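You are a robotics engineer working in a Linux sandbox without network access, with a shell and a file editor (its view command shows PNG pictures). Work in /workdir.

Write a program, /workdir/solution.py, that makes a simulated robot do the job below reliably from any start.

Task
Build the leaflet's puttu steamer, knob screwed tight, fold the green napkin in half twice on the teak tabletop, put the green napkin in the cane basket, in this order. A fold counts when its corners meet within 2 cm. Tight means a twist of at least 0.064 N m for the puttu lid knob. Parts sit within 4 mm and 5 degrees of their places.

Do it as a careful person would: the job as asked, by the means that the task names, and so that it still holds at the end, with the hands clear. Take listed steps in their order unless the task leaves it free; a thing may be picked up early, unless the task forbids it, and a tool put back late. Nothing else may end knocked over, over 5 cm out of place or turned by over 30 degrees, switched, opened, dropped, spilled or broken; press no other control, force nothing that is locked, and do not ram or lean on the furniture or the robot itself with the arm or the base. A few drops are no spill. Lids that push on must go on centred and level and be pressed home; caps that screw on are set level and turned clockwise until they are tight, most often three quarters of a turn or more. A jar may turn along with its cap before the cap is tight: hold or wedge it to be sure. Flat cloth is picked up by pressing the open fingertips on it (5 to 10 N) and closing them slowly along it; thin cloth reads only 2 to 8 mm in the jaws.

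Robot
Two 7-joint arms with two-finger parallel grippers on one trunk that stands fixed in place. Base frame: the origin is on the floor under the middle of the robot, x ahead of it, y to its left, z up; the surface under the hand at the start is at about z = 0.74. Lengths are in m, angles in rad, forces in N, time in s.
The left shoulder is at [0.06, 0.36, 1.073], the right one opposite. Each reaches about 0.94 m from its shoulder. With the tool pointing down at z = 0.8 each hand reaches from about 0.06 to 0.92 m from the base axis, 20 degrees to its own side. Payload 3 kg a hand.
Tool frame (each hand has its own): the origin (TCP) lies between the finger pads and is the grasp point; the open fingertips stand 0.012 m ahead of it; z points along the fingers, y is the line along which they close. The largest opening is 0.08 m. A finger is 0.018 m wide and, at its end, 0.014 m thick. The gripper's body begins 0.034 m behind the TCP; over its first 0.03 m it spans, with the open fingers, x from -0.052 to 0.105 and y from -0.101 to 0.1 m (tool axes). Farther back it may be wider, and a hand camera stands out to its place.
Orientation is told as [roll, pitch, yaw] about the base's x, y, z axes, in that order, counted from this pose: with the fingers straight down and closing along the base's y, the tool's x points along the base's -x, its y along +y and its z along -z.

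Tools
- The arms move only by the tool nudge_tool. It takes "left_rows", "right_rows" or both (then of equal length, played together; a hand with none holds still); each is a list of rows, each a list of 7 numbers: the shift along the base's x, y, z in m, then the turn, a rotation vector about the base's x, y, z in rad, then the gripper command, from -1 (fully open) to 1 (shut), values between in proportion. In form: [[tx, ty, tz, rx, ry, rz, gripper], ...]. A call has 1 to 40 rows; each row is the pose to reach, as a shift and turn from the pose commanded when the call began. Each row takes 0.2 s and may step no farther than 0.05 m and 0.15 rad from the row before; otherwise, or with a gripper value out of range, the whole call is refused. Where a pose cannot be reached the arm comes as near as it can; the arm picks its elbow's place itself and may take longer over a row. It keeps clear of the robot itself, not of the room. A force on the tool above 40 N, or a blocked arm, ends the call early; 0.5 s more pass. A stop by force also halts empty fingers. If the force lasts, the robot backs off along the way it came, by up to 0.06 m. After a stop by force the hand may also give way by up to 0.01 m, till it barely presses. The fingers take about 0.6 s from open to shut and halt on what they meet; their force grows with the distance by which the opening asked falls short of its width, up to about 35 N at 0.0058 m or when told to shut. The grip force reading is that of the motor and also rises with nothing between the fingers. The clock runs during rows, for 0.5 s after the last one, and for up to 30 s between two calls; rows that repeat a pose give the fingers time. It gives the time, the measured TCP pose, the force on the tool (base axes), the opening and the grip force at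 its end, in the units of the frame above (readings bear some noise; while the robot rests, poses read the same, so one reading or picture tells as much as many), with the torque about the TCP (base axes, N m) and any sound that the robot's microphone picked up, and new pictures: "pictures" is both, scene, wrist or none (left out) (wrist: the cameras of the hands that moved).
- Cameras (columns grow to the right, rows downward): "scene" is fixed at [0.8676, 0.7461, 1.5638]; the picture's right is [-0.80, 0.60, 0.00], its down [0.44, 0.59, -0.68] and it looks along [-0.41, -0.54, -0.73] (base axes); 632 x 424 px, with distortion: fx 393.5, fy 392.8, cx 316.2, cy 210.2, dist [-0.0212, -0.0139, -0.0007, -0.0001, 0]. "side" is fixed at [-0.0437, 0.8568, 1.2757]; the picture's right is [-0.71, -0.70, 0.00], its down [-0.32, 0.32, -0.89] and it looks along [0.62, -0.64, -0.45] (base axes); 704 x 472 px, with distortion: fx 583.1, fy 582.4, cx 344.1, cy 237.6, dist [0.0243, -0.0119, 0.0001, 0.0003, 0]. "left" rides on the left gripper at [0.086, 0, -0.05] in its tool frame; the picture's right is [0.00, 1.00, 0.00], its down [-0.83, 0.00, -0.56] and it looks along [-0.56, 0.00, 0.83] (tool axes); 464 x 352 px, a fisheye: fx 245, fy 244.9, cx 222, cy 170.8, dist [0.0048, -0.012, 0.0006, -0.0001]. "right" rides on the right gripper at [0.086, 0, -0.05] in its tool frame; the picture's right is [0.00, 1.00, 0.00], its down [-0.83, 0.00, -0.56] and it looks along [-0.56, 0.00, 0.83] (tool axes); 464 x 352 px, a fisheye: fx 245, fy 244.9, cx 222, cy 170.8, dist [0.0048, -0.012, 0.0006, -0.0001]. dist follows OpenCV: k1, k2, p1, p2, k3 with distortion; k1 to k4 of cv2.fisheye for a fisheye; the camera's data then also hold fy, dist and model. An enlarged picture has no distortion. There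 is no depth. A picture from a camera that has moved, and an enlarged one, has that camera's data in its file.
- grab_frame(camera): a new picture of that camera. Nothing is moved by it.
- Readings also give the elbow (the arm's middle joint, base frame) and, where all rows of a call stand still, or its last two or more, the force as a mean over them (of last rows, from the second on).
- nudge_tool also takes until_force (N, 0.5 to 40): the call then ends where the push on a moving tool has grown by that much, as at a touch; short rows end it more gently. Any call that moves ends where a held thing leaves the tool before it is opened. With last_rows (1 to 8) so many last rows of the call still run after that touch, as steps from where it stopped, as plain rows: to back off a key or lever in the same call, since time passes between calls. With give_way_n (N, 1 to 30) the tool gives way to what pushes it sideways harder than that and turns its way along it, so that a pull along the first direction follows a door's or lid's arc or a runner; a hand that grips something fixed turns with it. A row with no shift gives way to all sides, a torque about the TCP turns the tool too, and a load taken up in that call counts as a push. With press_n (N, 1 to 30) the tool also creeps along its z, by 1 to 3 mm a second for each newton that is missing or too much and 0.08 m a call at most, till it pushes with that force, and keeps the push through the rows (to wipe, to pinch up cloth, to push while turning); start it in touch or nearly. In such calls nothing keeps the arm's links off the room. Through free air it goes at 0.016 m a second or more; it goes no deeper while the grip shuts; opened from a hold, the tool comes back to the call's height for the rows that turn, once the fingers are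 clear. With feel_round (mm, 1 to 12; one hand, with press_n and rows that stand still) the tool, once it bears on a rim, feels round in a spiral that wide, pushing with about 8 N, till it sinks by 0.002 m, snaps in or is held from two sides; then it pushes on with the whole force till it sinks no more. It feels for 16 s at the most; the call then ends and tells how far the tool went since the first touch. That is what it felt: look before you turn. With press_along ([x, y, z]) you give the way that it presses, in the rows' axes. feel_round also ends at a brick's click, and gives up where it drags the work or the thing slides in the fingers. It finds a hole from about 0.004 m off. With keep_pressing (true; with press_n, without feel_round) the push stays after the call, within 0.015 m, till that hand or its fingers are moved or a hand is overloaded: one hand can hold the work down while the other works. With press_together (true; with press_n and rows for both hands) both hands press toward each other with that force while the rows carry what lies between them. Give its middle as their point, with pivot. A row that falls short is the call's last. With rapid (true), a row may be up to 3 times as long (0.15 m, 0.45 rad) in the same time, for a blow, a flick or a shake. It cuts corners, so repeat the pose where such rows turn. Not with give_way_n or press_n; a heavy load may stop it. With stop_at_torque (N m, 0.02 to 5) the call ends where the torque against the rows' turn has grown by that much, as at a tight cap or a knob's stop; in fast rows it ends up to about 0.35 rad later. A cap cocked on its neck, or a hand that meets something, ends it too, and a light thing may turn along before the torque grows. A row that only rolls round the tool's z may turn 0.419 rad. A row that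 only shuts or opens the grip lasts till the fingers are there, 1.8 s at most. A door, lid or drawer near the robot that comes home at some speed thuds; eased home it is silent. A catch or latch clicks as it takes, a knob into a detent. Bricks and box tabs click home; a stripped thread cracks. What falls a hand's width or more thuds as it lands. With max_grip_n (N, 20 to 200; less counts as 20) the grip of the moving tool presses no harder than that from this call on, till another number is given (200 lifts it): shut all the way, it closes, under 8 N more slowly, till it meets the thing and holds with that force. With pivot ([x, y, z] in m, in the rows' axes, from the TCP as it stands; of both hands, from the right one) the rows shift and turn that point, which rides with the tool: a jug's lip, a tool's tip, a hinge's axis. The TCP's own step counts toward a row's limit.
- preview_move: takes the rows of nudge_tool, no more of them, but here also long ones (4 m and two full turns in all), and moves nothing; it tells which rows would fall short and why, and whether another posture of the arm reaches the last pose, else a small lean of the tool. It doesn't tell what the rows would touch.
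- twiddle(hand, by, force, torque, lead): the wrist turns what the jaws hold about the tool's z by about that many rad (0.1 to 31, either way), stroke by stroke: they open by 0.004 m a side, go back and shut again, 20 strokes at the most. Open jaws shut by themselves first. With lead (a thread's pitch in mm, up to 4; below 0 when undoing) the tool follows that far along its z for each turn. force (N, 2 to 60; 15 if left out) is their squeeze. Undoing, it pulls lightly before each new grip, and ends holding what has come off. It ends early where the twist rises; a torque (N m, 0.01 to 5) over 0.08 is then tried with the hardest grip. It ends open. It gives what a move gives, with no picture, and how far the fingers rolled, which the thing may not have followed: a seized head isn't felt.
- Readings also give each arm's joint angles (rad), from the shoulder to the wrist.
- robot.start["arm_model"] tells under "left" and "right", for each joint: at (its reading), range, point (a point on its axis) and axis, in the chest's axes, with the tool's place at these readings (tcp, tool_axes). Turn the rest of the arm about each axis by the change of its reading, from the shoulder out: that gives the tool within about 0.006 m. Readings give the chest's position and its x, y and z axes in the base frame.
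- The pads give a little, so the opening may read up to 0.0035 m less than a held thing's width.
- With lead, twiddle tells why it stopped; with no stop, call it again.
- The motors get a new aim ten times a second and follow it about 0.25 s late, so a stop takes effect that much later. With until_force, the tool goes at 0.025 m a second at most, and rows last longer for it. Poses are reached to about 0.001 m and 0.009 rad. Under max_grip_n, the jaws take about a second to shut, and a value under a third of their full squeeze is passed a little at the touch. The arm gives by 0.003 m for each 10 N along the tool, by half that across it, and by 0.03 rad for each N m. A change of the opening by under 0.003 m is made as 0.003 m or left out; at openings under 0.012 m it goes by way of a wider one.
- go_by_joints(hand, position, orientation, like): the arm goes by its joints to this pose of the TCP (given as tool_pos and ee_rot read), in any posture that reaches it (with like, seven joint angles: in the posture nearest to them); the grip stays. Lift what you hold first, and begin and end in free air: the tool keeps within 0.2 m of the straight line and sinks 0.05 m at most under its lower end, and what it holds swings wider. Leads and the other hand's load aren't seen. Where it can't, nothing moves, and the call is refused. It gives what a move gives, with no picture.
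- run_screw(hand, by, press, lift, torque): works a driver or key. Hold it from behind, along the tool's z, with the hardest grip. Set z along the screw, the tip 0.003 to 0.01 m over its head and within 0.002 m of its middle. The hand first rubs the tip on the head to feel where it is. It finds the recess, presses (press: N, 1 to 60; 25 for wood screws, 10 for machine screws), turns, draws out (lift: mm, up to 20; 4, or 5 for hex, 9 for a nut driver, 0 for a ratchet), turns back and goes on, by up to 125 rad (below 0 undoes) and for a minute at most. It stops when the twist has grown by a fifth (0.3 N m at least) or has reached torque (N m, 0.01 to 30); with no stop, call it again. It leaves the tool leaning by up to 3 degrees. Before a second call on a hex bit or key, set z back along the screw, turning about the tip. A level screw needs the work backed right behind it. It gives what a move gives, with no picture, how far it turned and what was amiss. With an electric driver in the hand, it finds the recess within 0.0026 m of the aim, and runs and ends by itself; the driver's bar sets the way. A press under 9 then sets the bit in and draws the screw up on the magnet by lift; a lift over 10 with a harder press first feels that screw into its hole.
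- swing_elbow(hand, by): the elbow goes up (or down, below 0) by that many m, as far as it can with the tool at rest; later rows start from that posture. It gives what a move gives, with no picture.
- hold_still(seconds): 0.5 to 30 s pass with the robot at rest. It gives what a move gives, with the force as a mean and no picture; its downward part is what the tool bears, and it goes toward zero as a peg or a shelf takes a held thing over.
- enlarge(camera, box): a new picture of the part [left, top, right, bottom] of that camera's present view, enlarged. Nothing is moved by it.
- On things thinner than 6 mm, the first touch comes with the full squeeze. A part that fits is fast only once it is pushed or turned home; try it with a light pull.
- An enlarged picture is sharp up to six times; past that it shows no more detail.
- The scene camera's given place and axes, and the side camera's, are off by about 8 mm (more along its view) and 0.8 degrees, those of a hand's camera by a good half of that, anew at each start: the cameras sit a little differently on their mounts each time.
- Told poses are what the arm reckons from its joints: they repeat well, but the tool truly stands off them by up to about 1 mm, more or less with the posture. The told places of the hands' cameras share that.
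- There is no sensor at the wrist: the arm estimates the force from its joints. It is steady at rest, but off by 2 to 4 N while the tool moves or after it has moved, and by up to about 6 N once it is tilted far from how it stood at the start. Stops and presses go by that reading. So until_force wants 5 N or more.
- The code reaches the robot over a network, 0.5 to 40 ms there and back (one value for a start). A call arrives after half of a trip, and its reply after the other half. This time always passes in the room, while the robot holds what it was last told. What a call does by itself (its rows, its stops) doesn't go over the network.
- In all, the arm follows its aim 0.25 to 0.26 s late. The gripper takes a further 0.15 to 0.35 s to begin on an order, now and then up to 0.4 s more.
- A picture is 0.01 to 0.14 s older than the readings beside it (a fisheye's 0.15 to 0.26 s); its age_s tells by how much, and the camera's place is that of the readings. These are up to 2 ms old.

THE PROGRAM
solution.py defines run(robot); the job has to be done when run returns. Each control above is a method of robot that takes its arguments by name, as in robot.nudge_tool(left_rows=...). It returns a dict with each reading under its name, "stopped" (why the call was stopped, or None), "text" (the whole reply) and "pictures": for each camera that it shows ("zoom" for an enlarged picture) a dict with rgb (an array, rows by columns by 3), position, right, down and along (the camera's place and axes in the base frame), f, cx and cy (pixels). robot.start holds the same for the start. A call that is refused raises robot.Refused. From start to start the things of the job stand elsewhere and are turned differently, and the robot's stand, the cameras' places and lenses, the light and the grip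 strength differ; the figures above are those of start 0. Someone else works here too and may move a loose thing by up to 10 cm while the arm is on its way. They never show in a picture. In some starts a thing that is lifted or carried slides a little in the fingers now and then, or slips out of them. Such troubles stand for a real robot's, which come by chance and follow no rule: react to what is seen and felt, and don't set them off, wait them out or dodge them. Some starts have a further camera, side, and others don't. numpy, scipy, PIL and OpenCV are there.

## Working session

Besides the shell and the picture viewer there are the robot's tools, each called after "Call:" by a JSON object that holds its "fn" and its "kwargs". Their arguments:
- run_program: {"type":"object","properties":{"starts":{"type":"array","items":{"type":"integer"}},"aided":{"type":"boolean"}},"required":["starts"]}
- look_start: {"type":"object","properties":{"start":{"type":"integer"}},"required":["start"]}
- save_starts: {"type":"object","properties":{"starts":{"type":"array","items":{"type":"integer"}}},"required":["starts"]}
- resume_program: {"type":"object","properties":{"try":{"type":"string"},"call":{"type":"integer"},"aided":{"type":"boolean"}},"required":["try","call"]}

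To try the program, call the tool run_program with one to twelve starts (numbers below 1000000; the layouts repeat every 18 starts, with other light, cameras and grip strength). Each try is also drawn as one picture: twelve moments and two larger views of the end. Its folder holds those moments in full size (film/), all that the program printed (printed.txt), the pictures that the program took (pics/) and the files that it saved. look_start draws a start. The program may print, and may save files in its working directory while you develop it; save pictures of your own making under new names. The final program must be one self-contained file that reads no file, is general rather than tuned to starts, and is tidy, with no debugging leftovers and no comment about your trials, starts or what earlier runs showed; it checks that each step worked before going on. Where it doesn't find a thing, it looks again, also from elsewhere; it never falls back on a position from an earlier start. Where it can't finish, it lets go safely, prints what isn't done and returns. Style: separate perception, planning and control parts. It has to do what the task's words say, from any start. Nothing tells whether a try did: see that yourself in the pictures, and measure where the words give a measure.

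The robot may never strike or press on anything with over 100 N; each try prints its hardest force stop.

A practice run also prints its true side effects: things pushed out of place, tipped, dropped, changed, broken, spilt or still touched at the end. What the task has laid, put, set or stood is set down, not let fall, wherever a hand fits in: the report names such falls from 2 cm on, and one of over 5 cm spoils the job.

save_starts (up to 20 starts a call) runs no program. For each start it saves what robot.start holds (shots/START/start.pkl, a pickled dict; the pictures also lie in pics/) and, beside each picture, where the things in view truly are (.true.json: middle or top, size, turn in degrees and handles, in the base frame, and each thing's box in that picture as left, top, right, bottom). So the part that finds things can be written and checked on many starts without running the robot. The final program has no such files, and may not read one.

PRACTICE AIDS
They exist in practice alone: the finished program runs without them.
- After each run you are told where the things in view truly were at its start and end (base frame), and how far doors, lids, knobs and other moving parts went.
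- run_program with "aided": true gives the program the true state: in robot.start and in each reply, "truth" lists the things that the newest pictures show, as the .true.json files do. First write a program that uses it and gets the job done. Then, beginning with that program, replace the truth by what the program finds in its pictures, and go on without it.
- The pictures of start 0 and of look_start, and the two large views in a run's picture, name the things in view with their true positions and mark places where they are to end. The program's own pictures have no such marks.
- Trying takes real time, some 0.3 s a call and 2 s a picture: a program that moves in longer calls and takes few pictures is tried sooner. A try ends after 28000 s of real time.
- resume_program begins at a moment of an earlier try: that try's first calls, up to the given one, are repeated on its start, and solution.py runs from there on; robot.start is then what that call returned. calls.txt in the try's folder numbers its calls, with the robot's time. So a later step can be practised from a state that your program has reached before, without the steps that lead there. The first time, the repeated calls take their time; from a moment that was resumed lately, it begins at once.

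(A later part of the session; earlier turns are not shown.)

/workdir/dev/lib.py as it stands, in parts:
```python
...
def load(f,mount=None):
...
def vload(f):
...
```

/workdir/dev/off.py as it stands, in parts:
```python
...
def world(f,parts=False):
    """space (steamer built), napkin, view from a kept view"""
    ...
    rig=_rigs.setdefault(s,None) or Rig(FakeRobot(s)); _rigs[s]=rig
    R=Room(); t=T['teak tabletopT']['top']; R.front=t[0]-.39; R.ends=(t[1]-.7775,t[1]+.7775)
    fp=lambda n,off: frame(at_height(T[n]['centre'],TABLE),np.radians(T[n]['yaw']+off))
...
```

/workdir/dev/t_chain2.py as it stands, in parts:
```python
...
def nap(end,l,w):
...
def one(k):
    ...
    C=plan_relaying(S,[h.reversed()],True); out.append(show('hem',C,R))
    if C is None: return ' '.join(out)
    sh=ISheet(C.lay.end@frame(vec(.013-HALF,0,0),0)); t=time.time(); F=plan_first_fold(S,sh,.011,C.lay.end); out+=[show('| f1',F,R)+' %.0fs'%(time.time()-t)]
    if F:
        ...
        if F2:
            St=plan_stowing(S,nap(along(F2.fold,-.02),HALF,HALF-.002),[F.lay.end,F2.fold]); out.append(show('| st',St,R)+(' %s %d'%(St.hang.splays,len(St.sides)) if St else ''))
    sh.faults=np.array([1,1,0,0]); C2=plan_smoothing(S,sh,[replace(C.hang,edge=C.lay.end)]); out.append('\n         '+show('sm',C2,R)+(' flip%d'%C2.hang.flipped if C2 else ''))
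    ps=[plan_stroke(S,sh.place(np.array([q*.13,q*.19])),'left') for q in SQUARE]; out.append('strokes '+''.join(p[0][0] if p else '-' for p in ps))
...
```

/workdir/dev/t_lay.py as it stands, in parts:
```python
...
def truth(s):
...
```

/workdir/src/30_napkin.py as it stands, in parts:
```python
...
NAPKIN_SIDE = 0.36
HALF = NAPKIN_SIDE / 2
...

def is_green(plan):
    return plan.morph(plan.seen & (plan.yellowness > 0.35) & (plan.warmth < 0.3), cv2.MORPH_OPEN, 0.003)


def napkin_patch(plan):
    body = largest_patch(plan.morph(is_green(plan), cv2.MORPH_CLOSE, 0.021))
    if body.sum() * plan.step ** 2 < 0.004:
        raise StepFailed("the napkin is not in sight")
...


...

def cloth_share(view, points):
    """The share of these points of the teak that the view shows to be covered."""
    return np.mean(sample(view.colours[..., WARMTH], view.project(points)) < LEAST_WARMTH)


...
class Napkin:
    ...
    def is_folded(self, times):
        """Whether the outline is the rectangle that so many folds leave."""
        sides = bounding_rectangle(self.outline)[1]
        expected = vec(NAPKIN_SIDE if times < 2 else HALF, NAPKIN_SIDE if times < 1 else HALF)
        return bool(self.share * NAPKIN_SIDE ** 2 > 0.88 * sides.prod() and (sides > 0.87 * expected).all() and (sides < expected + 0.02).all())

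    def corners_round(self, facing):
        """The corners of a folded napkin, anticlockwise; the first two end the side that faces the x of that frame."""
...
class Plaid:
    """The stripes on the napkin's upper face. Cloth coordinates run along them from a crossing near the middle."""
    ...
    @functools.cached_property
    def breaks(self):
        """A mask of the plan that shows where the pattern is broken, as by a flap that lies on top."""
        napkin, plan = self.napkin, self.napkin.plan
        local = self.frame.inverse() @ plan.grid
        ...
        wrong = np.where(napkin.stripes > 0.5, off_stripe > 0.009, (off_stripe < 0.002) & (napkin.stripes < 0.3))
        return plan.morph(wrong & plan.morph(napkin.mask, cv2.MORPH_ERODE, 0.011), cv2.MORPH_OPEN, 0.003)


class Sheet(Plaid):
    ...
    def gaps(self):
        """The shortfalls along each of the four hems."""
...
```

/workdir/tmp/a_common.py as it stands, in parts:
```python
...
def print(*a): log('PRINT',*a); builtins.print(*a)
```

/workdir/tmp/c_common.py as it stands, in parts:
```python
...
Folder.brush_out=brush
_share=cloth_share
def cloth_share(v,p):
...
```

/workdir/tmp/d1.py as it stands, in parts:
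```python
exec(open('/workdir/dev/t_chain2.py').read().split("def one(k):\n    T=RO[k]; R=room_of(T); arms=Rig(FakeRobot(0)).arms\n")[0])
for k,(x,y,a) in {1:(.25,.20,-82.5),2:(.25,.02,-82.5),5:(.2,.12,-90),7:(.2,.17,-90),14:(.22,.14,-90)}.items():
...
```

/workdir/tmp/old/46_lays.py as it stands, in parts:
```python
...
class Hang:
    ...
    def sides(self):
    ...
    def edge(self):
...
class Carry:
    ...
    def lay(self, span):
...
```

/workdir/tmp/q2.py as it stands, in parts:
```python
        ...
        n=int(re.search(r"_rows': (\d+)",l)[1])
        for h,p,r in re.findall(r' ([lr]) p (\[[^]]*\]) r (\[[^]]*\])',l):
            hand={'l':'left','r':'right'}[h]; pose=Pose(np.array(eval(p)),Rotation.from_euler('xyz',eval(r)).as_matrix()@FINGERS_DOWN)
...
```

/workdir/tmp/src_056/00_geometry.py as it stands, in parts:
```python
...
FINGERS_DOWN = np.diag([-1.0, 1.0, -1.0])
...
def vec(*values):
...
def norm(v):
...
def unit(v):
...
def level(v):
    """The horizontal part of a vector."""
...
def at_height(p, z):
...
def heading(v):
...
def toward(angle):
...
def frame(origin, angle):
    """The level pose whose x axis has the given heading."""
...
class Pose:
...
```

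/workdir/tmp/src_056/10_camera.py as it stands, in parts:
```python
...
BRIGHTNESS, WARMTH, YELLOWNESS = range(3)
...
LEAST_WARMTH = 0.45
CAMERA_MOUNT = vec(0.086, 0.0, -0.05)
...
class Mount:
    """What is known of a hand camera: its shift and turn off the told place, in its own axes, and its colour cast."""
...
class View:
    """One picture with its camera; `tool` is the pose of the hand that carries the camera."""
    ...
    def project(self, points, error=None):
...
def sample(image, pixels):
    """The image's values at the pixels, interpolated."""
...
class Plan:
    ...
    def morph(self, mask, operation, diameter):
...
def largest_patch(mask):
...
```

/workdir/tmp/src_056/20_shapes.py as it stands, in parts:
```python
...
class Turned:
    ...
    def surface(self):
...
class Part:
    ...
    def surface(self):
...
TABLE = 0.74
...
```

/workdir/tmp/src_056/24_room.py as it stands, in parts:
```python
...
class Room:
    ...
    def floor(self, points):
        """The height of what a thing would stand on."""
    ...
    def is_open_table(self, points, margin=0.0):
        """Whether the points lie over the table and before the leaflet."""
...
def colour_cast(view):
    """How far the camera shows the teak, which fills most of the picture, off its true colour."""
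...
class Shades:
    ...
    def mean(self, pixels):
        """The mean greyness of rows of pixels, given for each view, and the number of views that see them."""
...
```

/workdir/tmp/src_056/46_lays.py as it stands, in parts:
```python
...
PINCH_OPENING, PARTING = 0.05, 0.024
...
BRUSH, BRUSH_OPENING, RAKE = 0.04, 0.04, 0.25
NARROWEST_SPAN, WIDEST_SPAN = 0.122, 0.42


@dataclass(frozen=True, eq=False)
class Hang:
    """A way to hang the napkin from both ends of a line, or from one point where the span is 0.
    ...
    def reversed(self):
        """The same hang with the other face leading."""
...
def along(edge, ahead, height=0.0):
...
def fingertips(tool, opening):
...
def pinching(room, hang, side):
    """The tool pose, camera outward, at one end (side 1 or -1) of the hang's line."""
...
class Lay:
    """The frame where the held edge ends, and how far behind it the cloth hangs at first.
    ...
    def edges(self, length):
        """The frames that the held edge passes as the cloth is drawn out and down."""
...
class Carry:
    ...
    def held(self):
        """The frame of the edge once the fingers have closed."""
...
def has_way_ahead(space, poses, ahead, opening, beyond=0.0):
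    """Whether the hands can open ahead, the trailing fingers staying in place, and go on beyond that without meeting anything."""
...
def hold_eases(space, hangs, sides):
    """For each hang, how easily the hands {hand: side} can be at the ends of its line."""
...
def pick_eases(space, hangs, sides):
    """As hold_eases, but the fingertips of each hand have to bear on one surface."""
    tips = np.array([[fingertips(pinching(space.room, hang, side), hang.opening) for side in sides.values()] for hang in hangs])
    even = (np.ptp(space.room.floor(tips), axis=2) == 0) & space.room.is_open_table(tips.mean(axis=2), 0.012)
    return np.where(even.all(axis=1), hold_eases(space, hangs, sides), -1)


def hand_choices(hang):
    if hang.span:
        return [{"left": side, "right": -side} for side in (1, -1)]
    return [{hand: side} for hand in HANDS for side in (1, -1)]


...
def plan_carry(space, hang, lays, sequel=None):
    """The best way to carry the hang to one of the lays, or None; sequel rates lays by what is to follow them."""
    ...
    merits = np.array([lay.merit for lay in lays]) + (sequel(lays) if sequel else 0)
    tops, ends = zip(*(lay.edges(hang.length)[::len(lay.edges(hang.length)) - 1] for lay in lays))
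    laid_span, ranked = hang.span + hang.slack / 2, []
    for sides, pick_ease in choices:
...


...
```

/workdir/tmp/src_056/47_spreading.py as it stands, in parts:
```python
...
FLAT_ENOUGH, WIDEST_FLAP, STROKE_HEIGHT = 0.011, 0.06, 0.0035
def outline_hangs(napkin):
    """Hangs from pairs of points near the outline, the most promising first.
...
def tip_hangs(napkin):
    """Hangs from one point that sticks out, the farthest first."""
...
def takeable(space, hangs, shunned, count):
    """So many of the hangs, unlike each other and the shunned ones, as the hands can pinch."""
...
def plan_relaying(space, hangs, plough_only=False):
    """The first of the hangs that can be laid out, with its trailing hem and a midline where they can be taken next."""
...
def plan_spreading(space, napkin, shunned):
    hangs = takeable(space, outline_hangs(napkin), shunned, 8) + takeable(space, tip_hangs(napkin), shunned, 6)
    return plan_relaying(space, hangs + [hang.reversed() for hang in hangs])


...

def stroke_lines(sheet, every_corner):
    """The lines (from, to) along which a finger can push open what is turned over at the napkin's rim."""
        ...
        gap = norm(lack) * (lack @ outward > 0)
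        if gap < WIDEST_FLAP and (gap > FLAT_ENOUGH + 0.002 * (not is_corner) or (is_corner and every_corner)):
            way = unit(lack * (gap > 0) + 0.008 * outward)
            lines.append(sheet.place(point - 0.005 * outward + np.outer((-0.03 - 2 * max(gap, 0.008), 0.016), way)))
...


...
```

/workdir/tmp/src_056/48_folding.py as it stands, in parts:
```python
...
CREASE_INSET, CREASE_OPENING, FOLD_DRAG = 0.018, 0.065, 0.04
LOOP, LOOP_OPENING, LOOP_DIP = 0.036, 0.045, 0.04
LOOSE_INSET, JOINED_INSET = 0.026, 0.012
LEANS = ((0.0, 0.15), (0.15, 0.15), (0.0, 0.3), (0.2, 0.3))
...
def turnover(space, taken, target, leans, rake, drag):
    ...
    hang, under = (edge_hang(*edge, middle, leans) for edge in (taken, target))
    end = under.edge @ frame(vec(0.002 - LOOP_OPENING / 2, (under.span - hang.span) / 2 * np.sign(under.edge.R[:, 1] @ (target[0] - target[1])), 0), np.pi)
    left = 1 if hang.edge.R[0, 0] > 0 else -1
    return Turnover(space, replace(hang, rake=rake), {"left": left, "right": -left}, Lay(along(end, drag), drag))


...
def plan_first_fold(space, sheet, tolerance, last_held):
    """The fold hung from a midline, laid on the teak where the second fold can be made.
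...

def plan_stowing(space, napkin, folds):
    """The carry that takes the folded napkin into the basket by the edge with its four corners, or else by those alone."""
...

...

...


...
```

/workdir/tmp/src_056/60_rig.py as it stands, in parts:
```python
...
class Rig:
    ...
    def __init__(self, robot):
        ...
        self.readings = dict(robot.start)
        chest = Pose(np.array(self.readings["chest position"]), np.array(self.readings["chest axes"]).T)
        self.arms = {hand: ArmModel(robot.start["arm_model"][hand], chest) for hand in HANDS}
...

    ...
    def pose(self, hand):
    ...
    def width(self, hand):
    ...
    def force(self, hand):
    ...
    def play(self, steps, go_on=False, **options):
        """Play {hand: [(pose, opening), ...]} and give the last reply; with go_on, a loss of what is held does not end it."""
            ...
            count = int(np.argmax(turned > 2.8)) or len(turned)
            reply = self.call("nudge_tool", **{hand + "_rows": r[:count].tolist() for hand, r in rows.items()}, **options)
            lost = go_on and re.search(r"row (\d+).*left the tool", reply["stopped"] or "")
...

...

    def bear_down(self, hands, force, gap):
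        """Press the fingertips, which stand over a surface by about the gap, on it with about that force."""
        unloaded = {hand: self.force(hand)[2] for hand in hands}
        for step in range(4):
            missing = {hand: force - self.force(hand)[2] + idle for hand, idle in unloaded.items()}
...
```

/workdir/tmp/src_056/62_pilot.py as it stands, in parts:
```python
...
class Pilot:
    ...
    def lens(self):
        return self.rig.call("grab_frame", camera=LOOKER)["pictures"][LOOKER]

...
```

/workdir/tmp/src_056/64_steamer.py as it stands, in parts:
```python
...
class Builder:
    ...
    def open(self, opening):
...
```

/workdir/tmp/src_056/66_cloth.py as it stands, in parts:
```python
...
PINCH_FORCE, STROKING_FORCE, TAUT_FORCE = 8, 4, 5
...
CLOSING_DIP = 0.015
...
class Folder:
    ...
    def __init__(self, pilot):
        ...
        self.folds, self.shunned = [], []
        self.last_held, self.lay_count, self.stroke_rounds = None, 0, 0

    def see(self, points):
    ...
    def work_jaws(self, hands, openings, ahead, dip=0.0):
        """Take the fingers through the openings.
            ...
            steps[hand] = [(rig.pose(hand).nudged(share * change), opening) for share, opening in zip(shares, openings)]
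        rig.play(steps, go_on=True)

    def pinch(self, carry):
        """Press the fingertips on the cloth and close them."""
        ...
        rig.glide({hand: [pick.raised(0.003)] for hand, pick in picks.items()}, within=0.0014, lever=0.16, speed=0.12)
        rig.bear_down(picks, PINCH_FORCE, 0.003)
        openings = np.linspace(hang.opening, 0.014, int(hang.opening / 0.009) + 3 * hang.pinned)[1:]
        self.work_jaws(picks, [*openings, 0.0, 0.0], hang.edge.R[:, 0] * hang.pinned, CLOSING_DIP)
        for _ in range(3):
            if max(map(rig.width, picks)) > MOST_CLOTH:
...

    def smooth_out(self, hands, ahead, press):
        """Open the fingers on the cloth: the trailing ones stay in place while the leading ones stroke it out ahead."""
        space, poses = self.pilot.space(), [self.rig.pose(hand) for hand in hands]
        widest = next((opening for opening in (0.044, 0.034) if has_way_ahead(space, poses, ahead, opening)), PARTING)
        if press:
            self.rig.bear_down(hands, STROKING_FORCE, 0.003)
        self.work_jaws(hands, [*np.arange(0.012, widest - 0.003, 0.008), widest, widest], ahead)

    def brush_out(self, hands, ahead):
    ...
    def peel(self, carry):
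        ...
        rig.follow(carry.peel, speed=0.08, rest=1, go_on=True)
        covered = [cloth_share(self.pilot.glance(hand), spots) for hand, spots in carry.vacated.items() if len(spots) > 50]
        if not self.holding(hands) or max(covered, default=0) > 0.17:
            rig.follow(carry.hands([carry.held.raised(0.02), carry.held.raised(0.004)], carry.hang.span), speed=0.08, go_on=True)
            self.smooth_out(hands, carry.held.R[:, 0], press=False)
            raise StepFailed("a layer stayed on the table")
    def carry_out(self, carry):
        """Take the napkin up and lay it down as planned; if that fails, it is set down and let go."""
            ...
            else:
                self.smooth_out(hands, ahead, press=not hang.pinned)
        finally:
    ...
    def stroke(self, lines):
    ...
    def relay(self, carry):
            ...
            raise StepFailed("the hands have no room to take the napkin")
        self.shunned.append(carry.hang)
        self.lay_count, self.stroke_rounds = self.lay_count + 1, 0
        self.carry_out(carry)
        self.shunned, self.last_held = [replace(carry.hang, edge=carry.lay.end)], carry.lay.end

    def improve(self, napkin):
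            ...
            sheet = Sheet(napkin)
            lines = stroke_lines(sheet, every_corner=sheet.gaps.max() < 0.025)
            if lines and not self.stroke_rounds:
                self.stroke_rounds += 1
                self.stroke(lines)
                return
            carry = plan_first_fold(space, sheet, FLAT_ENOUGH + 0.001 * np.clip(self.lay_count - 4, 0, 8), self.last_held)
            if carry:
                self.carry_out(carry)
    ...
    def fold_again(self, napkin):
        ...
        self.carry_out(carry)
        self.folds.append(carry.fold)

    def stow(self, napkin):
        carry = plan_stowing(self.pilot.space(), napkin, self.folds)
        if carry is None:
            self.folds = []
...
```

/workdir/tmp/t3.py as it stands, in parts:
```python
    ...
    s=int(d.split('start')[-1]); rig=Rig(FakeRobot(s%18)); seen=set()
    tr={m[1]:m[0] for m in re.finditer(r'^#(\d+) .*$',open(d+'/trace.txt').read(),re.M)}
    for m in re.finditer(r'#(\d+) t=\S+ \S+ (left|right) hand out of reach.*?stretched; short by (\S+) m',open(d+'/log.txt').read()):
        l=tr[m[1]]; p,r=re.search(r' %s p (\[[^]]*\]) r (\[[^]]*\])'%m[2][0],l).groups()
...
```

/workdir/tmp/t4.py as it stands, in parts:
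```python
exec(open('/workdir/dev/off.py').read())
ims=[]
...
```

View /workdir/tmp/a.png

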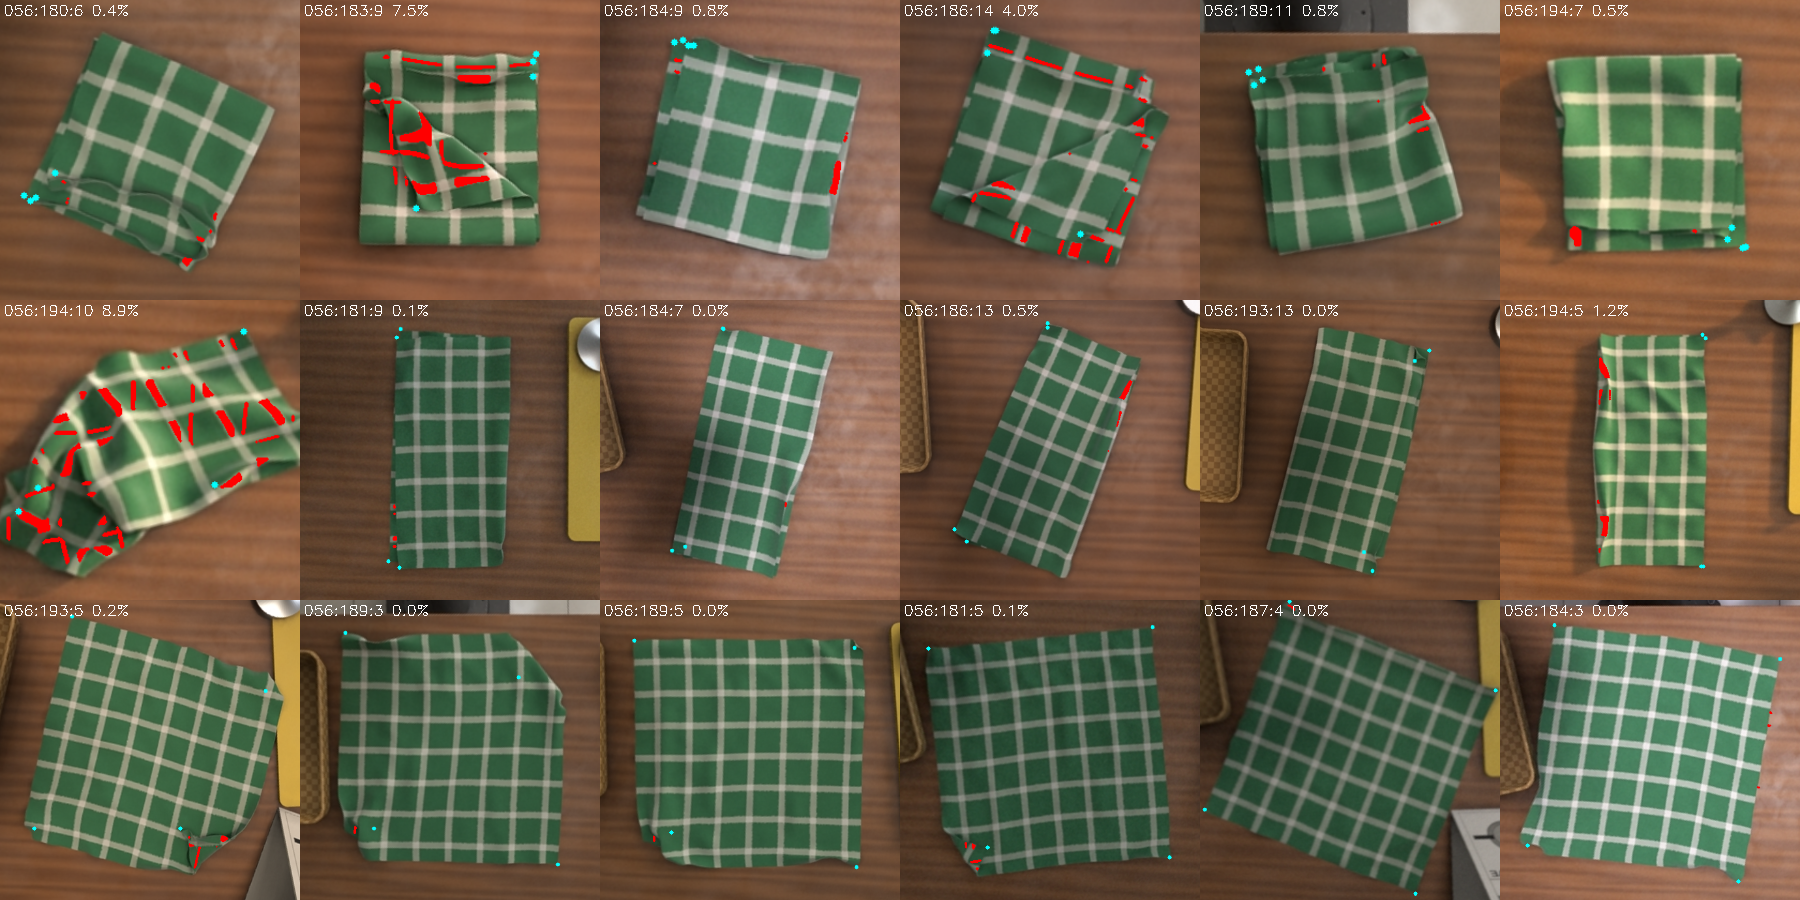

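```bash
cd /workdir; ls runs/056_start181/pics | head -8; grep -c . runs/056_start181/calls.txt; cat > tmp/t5.py <<'E'
exec(open('/workdir/dev/off.py').read())
import re
for d in sorted(glob.glob('/workdir/runs/056_start*')):
    log=open(d+'/log.txt').read(); cov=re.findall(r'covered (\S+)',log); k=0
    if not cov: continue
    cast=vload(d+'/n01.vw').mount; pics=sorted(glob.glob(d+'/pics/*_left.json')+glob.glob(d+'/pics/*_right.json')); J=[json.load(open(f)) for f in pics]
    plans=re.findall(r'PLAN (turn|stow)\S* span (\S+) (\S+)>',log); last=None; out=[]; pi=-1; L=open(d+'/trace.txt').read().split('\n')
    for l in L:
        if 'peel' in l and 'nudge_tool' in l and 'smooth_out' not in l and 'grab_frame' in L[L.index(l)+1]:
            pi+=1
            for h,p,r in re.findall(r' ([lr]) p (\[[^]]*\]) r (\[[^]]*\])',l):
                tool=Pose(np.array(eval(p)),Rotation.from_euler('xyz',eval(r)).as_matrix()@FINGERS_DOWN)
                i=int(np.argmin([norm(np.array(j['position'])-tool@CAMERA_MOUNT) for j in J])); j=dict(J[i]); j['rgb']=cv2.imread(pics[i][:-4]+'png')[:,:,::-1]
                v=View(j,tool,.003,cast)
                if h=='r': v.mount=Mount(cast=colour_cast(v))
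                a=np.radians(float(plans[pi][2])); held=frame(at_height(tool.p,TABLE)+.022*toward(a),a)
                x,y=(g.ravel() for g in np.meshgrid(np.linspace(.004,.03,14),np.linspace(-.02,.02,20))); P=held@np.c_[x,y,0*x]; P=P[P[:,0]>v.tool.p[0]*0+vload(d+'/n01.vw').truth['teak tabletopT']['top'][0]-.385]
                if len(P)<50: continue
                c=sample(v.colours,v.project(P)); out.append('%s%d%s %.2f/%.2f'%(plans[pi][0][0],pi,h,np.mean(c[:,1]<.45),np.mean((c[:,2]>.35)&(c[:,1]<.3))))
    print(d[-3:],' '.join(out),'| was',' '.join(cov))
E
python3 tmp/t5.py
```

```text
000_left.json
000_left.png
000_right.json
000_right.png
000_scene.json
000_scene.png
000_side.json
000_side.png
344
180 t0l 0.00/0.00 t0r 0.00/0.00 s1l 0.34/0.05 s1r 0.55/0.42 s2l 0.37/0.07 s2r 0.26/0.15 s3l 0.44/0.06 s3r 0.33/0.24 s4l 0.00/0.00 s4r 0.13/0.12 | was 0.00 0.00 0.34 0.49 0.36 0.24 0.46 0.30 0.00 0.14
181 t0l 0.00/0.00 t0r 0.76/0.00 t1l 0.00/0.00 t1r 0.70/0.00 t2l 0.00/0.00 t2r 0.69/0.00 t3l 0.00/0.00 t3r 0.75/0.00 | was 0.00 0.78 0.00 0.70 0.00 0.70 0.00 0.76
183 t0l 0.00/0.00 t0r 0.21/0.00 t1l 0.00/0.00 t1r 0.00/0.00 s2r 0.00/0.00 | was 0.00 0.25 0.00 0.00 0.00
184 t0l 0.00/0.00 t0r 0.57/0.37 t1l 0.00/0.00 t1r 0.00/0.00 s2l 0.23/0.03 s2r 0.66/0.55 s3l 0.00/0.00 s3r 0.90/0.53 s4l 0.00/0.00 s4r 0.64/0.53 s5l 0.00/0.00 s5r 0.48/0.39 s6l 0.00/0.00 s6r 0.00/0.00 | was 0.00 0.59 0.00 0.00 0.28 0.66 0.00 0.86 0.00 0.70 0.00 0.52 0.00 0.00
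186 t0l 0.00/0.00 t0r 0.02/0.02 s1r 0.62/0.35 s2r 0.03/0.02 | was 0.00 0.02 0.65 0.06
189 t0l 0.00/0.00 t0r 0.75/0.48 t1l 0.00/0.00 t1r 0.00/0.00 s2r 0.61/0.45 s3r 0.53/0.35 s4r 0.43/0.30 s5r 0.04/0.00 | was 0.00 0.79 0.00 0.00 0.65 0.56 0.46 0.04
193 t0l 0.64/0.43 t0r 0.00/0.00 | was 0.64 0.00
194 t0l 0.78/0.27 t0r 0.00/0.00 t1l 0.00/0.00 t1r 0.01/0.00 s2l 0.00/0.00 | was 0.78 0.00 0.00 0.00 0.00
```

```bash
cd /workdir; cat tmp/cop.py | head -30; python3 tmp/cop.py 056 180 183 184 186 189 194 | cut -c1-170
```

```text
import re,sys,numpy as np,ast
from scipy.spatial.transform import Rotation as Ro
run=sys.argv[1]
for s in sys.argv[2:]:
    L=open(f'/workdir/runs/{run}_start{s}/trace.txt').read().split('\n')
    def rd(l): return {m[0]:[np.array(ast.literal_eval(x)) for x in m[1:]] for m in re.findall(r' ([lr]) p (\[.*?\]) r (\[.*?\]) w (\S+) gf \S+ F (\[.*?\]) T (\[.*?\])',l)}
    for i,l in enumerate(L):
        if 'work_jaws<pinch' in l and re.search(r"_rows': (9|10)",l) and 'work_jaws<pinch' not in L[i-1]:
            j=i-1
            while 'bear_down' in L[j]: j-=1
            a,b,c=rd(L[j]),rd(L[i-1]),rd(l); out=[]
            for h in b:
                R=Ro.from_euler('xyz',b[h][1]).as_matrix()@np.diag([-1,1,-1]); y=R[:,1]*(-np.sign(R[2,1]))  # toward lower finger
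                dF=b[h][3]-a[h][3]; dT=b[h][4]-a[h][4]; cop=np.cross([0,0,1],dT)@y/dF[2]
                out.append('%s xy %.2f %.2f z %.1f dip %.3f F %.1f cop %+.0f endF %.0f w %.1f'%(h,*b[h][0][:2],1000*(b[h][0][2]-.74),-y[2],dF[2],1000*cop,c[h][3][2]-a[h][3][2],1000*c[h][2]))
            print(s,l.split()[0],' | '.join(out),'STOP' if 'stopped' in l else '')
180 #140 l xy 0.42 0.17 z 13.4 dip 0.035 F 6.0 cop +41 endF 0 w 31.5 | r xy 0.38 0.03 z 14.5 dip 0.037 F 5.4 cop +52 endF 0 w 31.4 STOP
180 #167 l xy 0.76 0.07 z 14.5 dip 0.035 F 6.9 cop +47 endF 6 w 2.0 | r xy 0.71 -0.06 z 15.1 dip 0.040 F 6.1 cop -45 endF 8 w 7.3 
180 #195 l xy 0.76 0.05 z 14.9 dip 0.038 F 7.3 cop -26 endF 10 w 2.1 | r xy 0.71 -0.07 z 14.6 dip 0.040 F 7.0 cop +9 endF 6 w 2.2 
180 #219 l xy 0.77 0.06 z 14.9 dip 0.041 F 5.4 cop +5 endF 7 w 1.6 | r xy 0.70 -0.07 z 14.6 dip 0.039 F 5.7 cop -20 endF 7 w 1.9 
180 #241 l xy 0.77 0.06 z 14.1 dip 0.042 F 6.8 cop +11 endF 7 w 4.3 | r xy 0.69 -0.07 z 14.8 dip 0.040 F 6.0 cop +2 endF 5 w 3.9 
183 #179 l xy 0.39 0.11 z 13.5 dip 0.037 F 5.9 cop +29 endF 9 w 2.4 | r xy 0.40 -0.02 z 14.7 dip 0.040 F 6.1 cop +24 endF 5 w 6.6 
183 #202 l xy 0.71 0.15 z 13.5 dip 0.035 F 5.5 cop +61 endF 7 w 11.2 | r xy 0.73 0.02 z 14.7 dip 0.035 F 5.3 cop +50 endF 5 w 2.6 
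183 #229 r xy 0.38 0.13 z 13.5 dip 0.033 F 8.1 cop +32 endF 7 w 2.6 
184 #184 l xy 0.35 0.18 z 13.9 dip 0.039 F 7.0 cop +30 endF -1 w 32.1 | r xy 0.32 0.03 z 14.7 dip 0.033 F 7.2 cop +47 endF 1 w 31.8 STOP
184 #208 l xy 0.66 0.10 z 13.8 dip 0.037 F 5.6 cop +58 endF 7 w 4.2 | r xy 0.63 -0.03 z 14.5 dip 0.033 F 5.8 cop +26 endF 7 w 2.4 
184 #248 l xy 0.33 0.18 z 15.3 dip 0.034 F 6.9 cop +41 endF 0 w 13.5 | r xy 0.30 0.03 z 16.2 dip 0.045 F 5.3 cop -18 endF 3 w 12.6 STOP
184 #272 l xy 0.33 0.17 z 14.1 dip 0.040 F 8.2 cop -13 endF 2 w 31.2 | r xy 0.31 0.03 z 15.3 dip 0.042 F 6.0 cop -35 endF 1 w 32.1 STOP
184 #295 l xy 0.34 0.18 z 14.1 dip 0.038 F 8.4 cop +0 endF 8 w 31.8 | r xy 0.31 0.04 z 15.6 dip 0.043 F 5.5 cop -47 endF 0 w 28.5 STOP
184 #318 l xy 0.34 0.18 z 13.9 dip 0.038 F 10.0 cop +14 endF 1 w 32.1 | r xy 0.30 0.04 z 15.5 dip 0.044 F 5.7 cop -17 endF 2 w 24.6 STOP
184 #342 l xy 0.34 0.18 z 14.0 dip 0.040 F 7.5 cop +49 endF 6 w 27.6 | r xy 0.31 0.04 z 15.3 dip 0.048 F 7.8 cop -26 endF 2 w 21.6 STOP
186 #365 l xy 0.76 0.03 z 13.5 dip 0.040 F 6.8 cop +34 endF 3 w 3.4 | r xy 0.71 -0.11 z 13.9 dip 0.037 F 7.0 cop +10 endF 4 w 5.8 
186 #388 r xy 0.42 -0.00 z 13.3 dip 0.037 F 5.7 cop +33 endF 6 w 1.9 
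186 #409 r xy 0.43 0.00 z 13.3 dip 0.035 F 6.8 cop +24 endF 6 w 2.4 
189 #211 l xy 0.40 0.18 z 14.1 dip 0.037 F 9.1 cop +19 endF 2 w 25.3 | r xy 0.39 0.05 z 14.6 dip 0.039 F 5.8 cop +53 endF -1 w 26.0 STOP
189 #232 l xy 0.71 0.19 z 14.7 dip 0.033 F 6.5 cop +34 endF 5 w 1.9 | r xy 0.72 0.06 z 14.4 dip 0.035 F 6.4 cop -6 endF 5 w 4.0 
189 #256 r xy 0.38 0.03 z 13.9 dip 0.040 F 5.5 cop -24 endF 9 w 4.0 
189 #276 r xy 0.39 0.03 z 13.8 dip 0.040 F 7.8 cop +17 endF 8 w 2.5 
189 #297 r xy 0.39 0.03 z 13.7 dip 0.039 F 6.4 cop +51 endF 8 w 2.5 
189 #317 r xy 0.38 0.03 z 14.1 dip 0.042 F 5.7 cop +38 endF 6 w 2.9 
194 #144 l xy 0.44 0.28 z 13.7 dip 0.037 F 6.8 cop +44 endF 3 w 10.4 | r xy 0.44 0.15 z 14.0 dip 0.029 F 6.7 cop -9 endF 3 w 2.0 STOP
194 #166 l xy 0.44 0.27 z 13.4 dip 0.031 F 8.6 cop +33 endF 1 w 37.2 | r xy 0.44 0.15 z 14.6 dip 0.037 F 6.0 cop +8 endF 3 w 31.9 STOP
194 #192 l xy 0.71 0.30 z 13.9 dip 0.038 F 5.3 cop -37 endF 6 w 2.7 
```

```bash
cd /workdir; python3 - <<'E'
def sub(p,*pairs):
    s=open(p).read()
    for a,b in zip(pairs[::2],pairs[1::2]):
        assert s.count(a)==1,(p,a,s.count(a)); s=s.replace(a,b)
    open(p,'w').write(s)
sub('src/30_napkin.py',
'''def cloth_share(view, points):
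    """The share of these points of the teak that the view shows to be covered."""
    return np.mean(sample(view.colours[..., WARMTH], view.project(points)) < LEAST_WARMTH)
''','''def green_share(view, points):
    colours = sample(view.colours, view.project(points))
    return np.mean(is_green(colours[:, WARMTH], colours[:, YELLOWNESS]))
''',
'''def is_green(plan):
    return plan.morph(plan.seen & (plan.yellowness > 0.35) & (plan.warmth < 0.3), cv2.MORPH_OPEN, 0.003)
''','''def is_green(warmth, yellowness):
    return (yellowness > 0.35) & (warmth < 0.3)
''',
'''    body = largest_patch(plan.morph(is_green(plan), cv2.MORPH_CLOSE, 0.021))
''','''    green = plan.morph(plan.seen & is_green(plan.warmth, plan.yellowness), cv2.MORPH_OPEN, 0.003)
    body = largest_patch(plan.morph(green, cv2.MORPH_CLOSE, 0.021))
''',
'''        """Whether the outline is the rectangle that so many folds leave."""
''','''        """Whether the outline is the rectangle that so many folds leave and, if there are any, no flap lies on top."""
''',
'''        return bool(self.share * NAPKIN_SIDE ** 2 > 0.88 * sides.prod() and (sides > 0.87 * expected).all() and (sides < expected + 0.02).all())
''','''        fits = self.share * NAPKIN_SIDE ** 2 > (0.88, 0.88, 0.8)[times] * sides.prod() and (sides > 0.87 * expected).all() and (sides < expected + 0.022).all()
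        return bool(fits and (times == 0 or Plaid(self).broken_share < 0.03))
''',
'''    def breaks(self):
        """A mask of the plan that shows where the pattern is broken, as by a flap that lies on top."""
''','''    def broken_share(self):
        """The share of the face where the pattern is broken, as by a flap that lies on top."""
''',
'''        return plan.morph(wrong & plan.morph(napkin.mask, cv2.MORPH_ERODE, 0.011), cv2.MORPH_OPEN, 0.003)
''','''        return plan.morph(wrong & plan.morph(napkin.mask, cv2.MORPH_ERODE, 0.011), cv2.MORPH_OPEN, 0.003).sum() / napkin.mask.sum()
''')
sub('src/46_lays.py',
'''    """As hold_eases, but the fingertips of each hand have to bear on one surface."""
    tips = np.array([[fingertips(pinching(space.room, hang, side), hang.opening) for side in sides.values()] for hang in hangs])
    even = (np.ptp(space.room.floor(tips), axis=2) == 0) & space.room.is_open_table(tips.mean(axis=2), 0.012)
    return np.where(even.all(axis=1), hold_eases(space, hangs, sides), -1)
''','''    """As hold_eases, but the fingertips of each hand have to bear on one surface.

    Close to its shoulder, a finger that slides outward under pressure tends to jam.
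    """
    tips = np.array([[fingertips(pinching(space.room, hang, side), hang.opening) for side in sides.values()] for hang in hangs])
    even = (np.ptp(space.room.floor(tips), axis=2) == 0) & space.room.is_open_table(tips.mean(axis=2), 0.012)
    outward = level(tips.mean(axis=2) - [space.arms[hand].shoulder for hand in sides])
    slides = np.array([-hang.edge.R[:, 0] * hang.pinned for hang in hangs])
    jams = (norm(outward) < JAMMING_REACH) & ((unit(outward) * slides[:, None]).sum(axis=2) > 0.2)
    return np.where(even.all(axis=1), np.minimum(hold_eases(space, hangs, sides), np.where(jams.any(axis=1), 0.02, 1)), -1)
''',
'''NARROWEST_SPAN, WIDEST_SPAN = 0.122, 0.42
''','''NARROWEST_SPAN, WIDEST_SPAN = 0.122, 0.42
JAMMING_REACH = 0.45
''',
'''    tops, ends = zip(*(lay.edges(hang.length)[::len(lay.edges(hang.length)) - 1] for lay in lays))
''','''    tops, ends = [lay.edges(hang.length)[0] for lay in lays], [along(lay.end, 0.015, 0.004) for lay in lays]
''')
sub('src/47_spreading.py',
'''    hangs = takeable(space, outline_hangs(napkin), shunned, 8) + takeable(space, tip_hangs(napkin), shunned, 6)
    return plan_relaying(space, hangs + [hang.reversed() for hang in hangs])
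''','''    hangs = takeable(space, outline_hangs(napkin), shunned, 8) + takeable(space, tip_hangs(napkin), shunned, 6)
    return plan_relaying(space, [way for hang in hangs for way in (hang, hang.reversed())[::-1 if hang.is_hem else 1]])
''',
'''def stroke_lines(sheet, every_corner):''','''def stroke_lines(sheet):''',
'''        if gap < WIDEST_FLAP and (gap > FLAT_ENOUGH + 0.002 * (not is_corner) or (is_corner and every_corner)):
''','''        if FLAT_ENOUGH + (-0.002 if is_corner else 0.002) < gap < WIDEST_FLAP:
''')
sub('src/48_folding.py',
'''LOOP, LOOP_OPENING, LOOP_DIP = 0.036, 0.045, 0.04
''','''LOOP, LOOP_OPENING, LOOP_DIP = 0.042, 0.052, 0.04
CORNER_LOOP, CORNER_OPENING = 0.062, 0.074
OVERSHOOT = vec(0.007, 0.004)
''',
'''    end = under.edge @ frame(vec(0.002 - LOOP_OPENING / 2, (under.span - hang.span) / 2 * np.sign(under.edge.R[:, 1] @ (target[0] - target[1])), 0), np.pi)
''','''    to_loose = np.sign(under.edge.R[:, 1] @ (target[0] - target[1]))
    end = under.edge @ frame(vec(OVERSHOOT[0] - LOOP_OPENING / 2, to_loose * (OVERSHOOT[1] + (under.span - hang.span) / 2), 0), np.pi)
''')
s=open('src/48_folding.py').read(); s=s[:s.index('def plan_stowing')]+'''def corner_hang(napkin, folds, dip):
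    """The hang from a loop of all layers at the loose corners of the folded napkin."""
    loose = min(napkin.corners_round(folds[1])[2:], key=lambda corner: corner @ folds[0].R[:, 0])
    corner = frame(at_height(loose, TABLE), heading(loose - napkin.middle))
    return Hang(along(corner, CORNER_OPENING / 2 - CORNER_LOOP), 0.0, 0.2, 0.2, opening=CORNER_OPENING, dip=dip, pinned=True)


def plan_stowing(space, hang):
    """The carry that lays the folded napkin squarely in the basket."""
    lays = [Lay(space.room.basket @ frame(np.zeros(3), (2 * quarter + 1) * np.pi / 4 + skew) @ frame(vec(end, side, 0), 0), hang.length + 0.06,
                -2 * abs(skew) - 10 * abs(side) - 10 * abs(end - 0.068))
            for quarter in range(4) for skew in (-0.2, -0.1, 0, 0.1, 0.2) for side in (-0.01, 0, 0.01) for end in (0.058, 0.068)]
    return plan_carry(space, hang, lambda: lays)


'''
open('src/48_folding.py','w').write(s)
sub('src/60_rig.py',
'''    def bear_down(self, hands, force, gap):
        """Press the fingertips, which stand over a surface by about the gap, on it with about that force."""
        unloaded = {hand: self.force(hand)[2] for hand in hands}
''','''    def loads(self, hands):
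        return {hand: self.force(hand)[2] for hand in hands}

    def bear_down(self, unloaded, force, gap):
        """Press the fingertips, which stand over a surface by about the gap, on it till the loads {hand: load} have grown by that force."""
''')
sub('src/66_cloth.py',
'''        rig.play(steps, go_on=True)

''','''        return rig.play(steps, go_on=True)

''',
'''        rig.bear_down(picks, PINCH_FORCE, 0.003)
        openings = np.linspace(hang.opening, 0.014, int(hang.opening / 0.009) + 3 * hang.pinned)[1:]
        self.work_jaws(picks, [*openings, 0.0, 0.0], hang.edge.R[:, 0] * hang.pinned, CLOSING_DIP)
''','''        unloaded, opening = rig.loads(picks), hang.opening
        for attempt in range(5):
            rig.bear_down(unloaded, PINCH_FORCE, 0.003 * (attempt == 0))
            openings = np.linspace(opening, 0.014, int(max(opening - 0.014, 0) / (0.005 if hang.pinned else 0.009)) + 1)[1:]
            jammed = self.work_jaws(picks, [*openings, 0.0, 0.0], hang.edge.R[:, 0] * hang.pinned, CLOSING_DIP * (attempt == 0))["stopped"]
            opening = min(map(rig.width, picks))
            if not jammed or opening < 0.012:
                break
            rig.opening.update({hand: rig.width(hand) for hand in picks})
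''',
'''    def smooth_out(self, hands, ahead, press):
        """Open the fingers on the cloth: the trailing ones stay in place while the leading ones stroke it out ahead."""
        space, poses = self.pilot.space(), [self.rig.pose(hand) for hand in hands]
        widest = next((opening for opening in (0.044, 0.034) if has_way_ahead(space, poses, ahead, opening)), PARTING)
        if press:
            self.rig.bear_down(hands, STROKING_FORCE, 0.003)
        self.work_jaws(hands, [*np.arange(0.012, widest - 0.003, 0.008), widest, widest], ahead)
''','''    def smooth_out(self, carry, ahead):
        """Open the fingers on the cloth: the trailing ones stay in place while the leading ones stroke it out ahead."""
        rig, space, hands = self.rig, self.pilot.space(), list(carry.sides)
        openings = (carry.hang.opening - 0.008,) * carry.hang.pinned + (0.044, 0.034)
        widest = next((opening for opening in openings if has_way_ahead(space, list(map(rig.pose, hands)), ahead, opening)), PARTING)
        if not carry.hang.pinned:
            rig.bear_down(rig.loads(hands), STROKING_FORCE, 0.003)
        self.work_jaws(hands, [*np.arange(0.012, widest - 0.003, 0.008), widest, widest], ahead)
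''',
'''[cloth_share(self.pilot''','''[green_share(self.pilot''','''max(covered, default=0) > 0.17''','''max(covered, default=0) > 0.1''',
'''self.smooth_out(hands, carry.held.R[:, 0], press=False)''','''self.smooth_out(carry, carry.held.R[:, 0])''',
'''self.smooth_out(hands, ahead, press=not hang.pinned)''','''self.smooth_out(carry, ahead)''',
'''        self.last_held, self.lay_count, self.stroke_rounds = None, 0, 0
''','''        self.last_held, self.lay_count, self.stroked_faults = None, 0, np.inf
''',
'''        self.lay_count, self.stroke_rounds = self.lay_count + 1, 0
''','''        self.lay_count, self.stroked_faults = self.lay_count + 1, np.inf
''',
'''            lines = stroke_lines(sheet, every_corner=sheet.gaps.max() < 0.025)
            if lines and not self.stroke_rounds:
                self.stroke_rounds += 1
                self.stroke(lines)
                return
            carry = plan_first_fold(space, sheet, FLAT_ENOUGH + 0.001 * np.clip(self.lay_count - 4, 0, 8), self.last_held)
''','''            lines, faults = stroke_lines(sheet), (sheet.gaps[:, 1:] - 0.008).clip(0).sum()
            if lines and faults < 0.6 * self.stroked_faults and sheet.gaps.max() > FLAT_ENOUGH:
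                self.stroked_faults = faults
                self.stroke(lines)
                return
            carry = plan_first_fold(space, sheet, FLAT_ENOUGH + 0.001 * np.clip(self.lay_count - 3, 0, 2), self.last_held)
''',
'''        self.folds.append(carry.fold)
''','''        self.folds, self.shunned = [*self.folds, carry.fold], []
''',
'''        carry = plan_stowing(self.pilot.space(), napkin, self.folds)
''','''        carry = plan_stowing(self.pilot.space(), corner_hang(napkin, self.folds, 0.045 + 0.015 * min(len(self.shunned), 3)))
''',
'''        self.carry_out(carry)
        self.folds = [carry.lay.end @''','''        self.shunned.append(carry.hang)
        self.carry_out(carry)
        self.folds = [carry.lay.end @''')
E
grep -n "bear_down" src/*.py; sed -i 's/_share=cloth_share/_share=green_share/; s/def cloth_share/def green_share/' tmp/c_common.py; sed -n '1,/def one/p' dev/t_chain.py | cut -c1-260
```

```text
src/60_rig.py:108:    def bear_down(self, unloaded, force, gap):
src/66_cloth.py:76:            rig.bear_down(unloaded, PINCH_FORCE, 0.003 * (attempt == 0))
src/66_cloth.py:105:            rig.bear_down(rig.loads(hands), STROKING_FORCE, 0.003)
# ideal planning chain per layout
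exec(open('/workdir/dev/t_lays.py').read().split("if __name__")[0])
def rooms():
    out={}
    for f in sorted(glob.glob('/workdir/runs/04[2-9]_start*/')+glob.glob('/workdir/runs/03[9]_start*/')):
        k=int(f.split('start')[1][:-1])%18
        for g in sorted(glob.glob(f+'*.vw'))[::-1]:
            if k in out: break
            T=pickle.load(open(g,'rb'))['truth']
            if all(n in T for n in('teak tabletopT','yellow prep board','cane basket','puttu steamer leaflet','puttu pot')): out[k]=T
    return out
if not os.path.exists('/workdir/tmp/rooms.pkl'): pickle.dump(rooms(),open('/workdir/tmp/rooms.pkl','wb'))
RO=pickle.load(open('/workdir/tmp/rooms.pkl','rb'))
class ISheet:
    def __init__(s,f,faults=(0,0,0,0)): s.frame=f; s.faults=np.array(faults,bool)
    def place(s,c): return s.frame@np.insert(np.array(c,float),2,0,axis=-1)
    def shortfall(s,c): return np.zeros(len(c))+.003
class INap:
    def __init__(s,end,l,w):
        t=np.linspace(0,1,40,endpoint=False)[:,None]; c=np.array([(.02,-w/2,0),(.02,w/2,0),(.02-l,w/2,0),(.02-l,-w/2,0)])
        s.outline=end@np.concatenate([c[i]+t*(c[(i+1)%4]-c[i]) for i in range(4)])
    corners_round=Napkin.corners_round
D=lambda q:np.degrees(heading(q.R[:,0]))
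def show(tag,C,R):
    if C is None: return tag+' NONE'
    return '%s %.0f>%.0f(%.2f,%.2f)%s m%.1f e%.1f'%(tag,D(C.hang.edge),D(C.lay.end),C.lay.end.p[0]-R.front,C.lay.end.p[1],'P'*C.lay.plough,C.lay.merit,pick_eases(C.space,[C.hang],C.sides)[0])
def after_hem(C): return ISheet(C.lay.end@frame(vec(.013-HALF,0,0),0),(1,1,0,0))
def one(k):
```

```bash
cd /workdir; python3 - <<'E'
p='dev/t_chain2.py'; s=open(p).read()
s=s.replace("St=plan_stowing(S,nap(along(F2.fold,-.02),HALF,HALF-.002),[F.lay.end,F2.fold])","St=plan_stowing(S,corner_hang(nap(along(F2.fold,-.02),HALF,HALF-.002),[F.lay.end,F2.fold],.045))").replace("' %s %d'%(St.hang.splays,len(St.sides))","' %s'%list(St.sides)")
a=s.index("    sh.faults=np.array"); b=s.index("    return ' '.join(out)\nif __name")
s=s[:a]+s[b:]
open(p,'w').write(s)
E
time python3 dev/t_chain2.py
```

```text
multiprocessing.pool.RemoteTraceback: 
"""
Traceback (most recent call last):
  File "/workdir/dev/t_chain2.py", line 11, in one
    C=plan_relaying(S,[h.reversed()],True); out.append(show('hem',C,R))
  File "<string>", line 1776, in plan_relaying
  File "<string>", line 1670, in first_feasible
  File "<string>", line 1641, in plan_carry
  File "<string>", line 1623, in pick_eases
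  File "<string>", line 48, in level
IndexError: index 1 is out of bounds for axis 0 with size 1
"""

The above exception was the direct cause of the following exception:

Traceback (most recent call last):
  File "/workdir/dev/t_chain2.py", line 21, in <module>
    for r in mp.Pool(2).imap(one,[int(a) for a in sys.argv[1:]] or sorted(RO)): print(r,flush=True)
             ~~~~~~~~~~~~~~~^^^^^^^^^^^^^^^^^^^^^^^^^^^^^^^^^^^^^^^^^^^^^^^^^^
IndexError: index 1 is out of bounds for axis 0 with size 1

real	0m0.503s
user	0m0.612s
sys	0m0.085s
```

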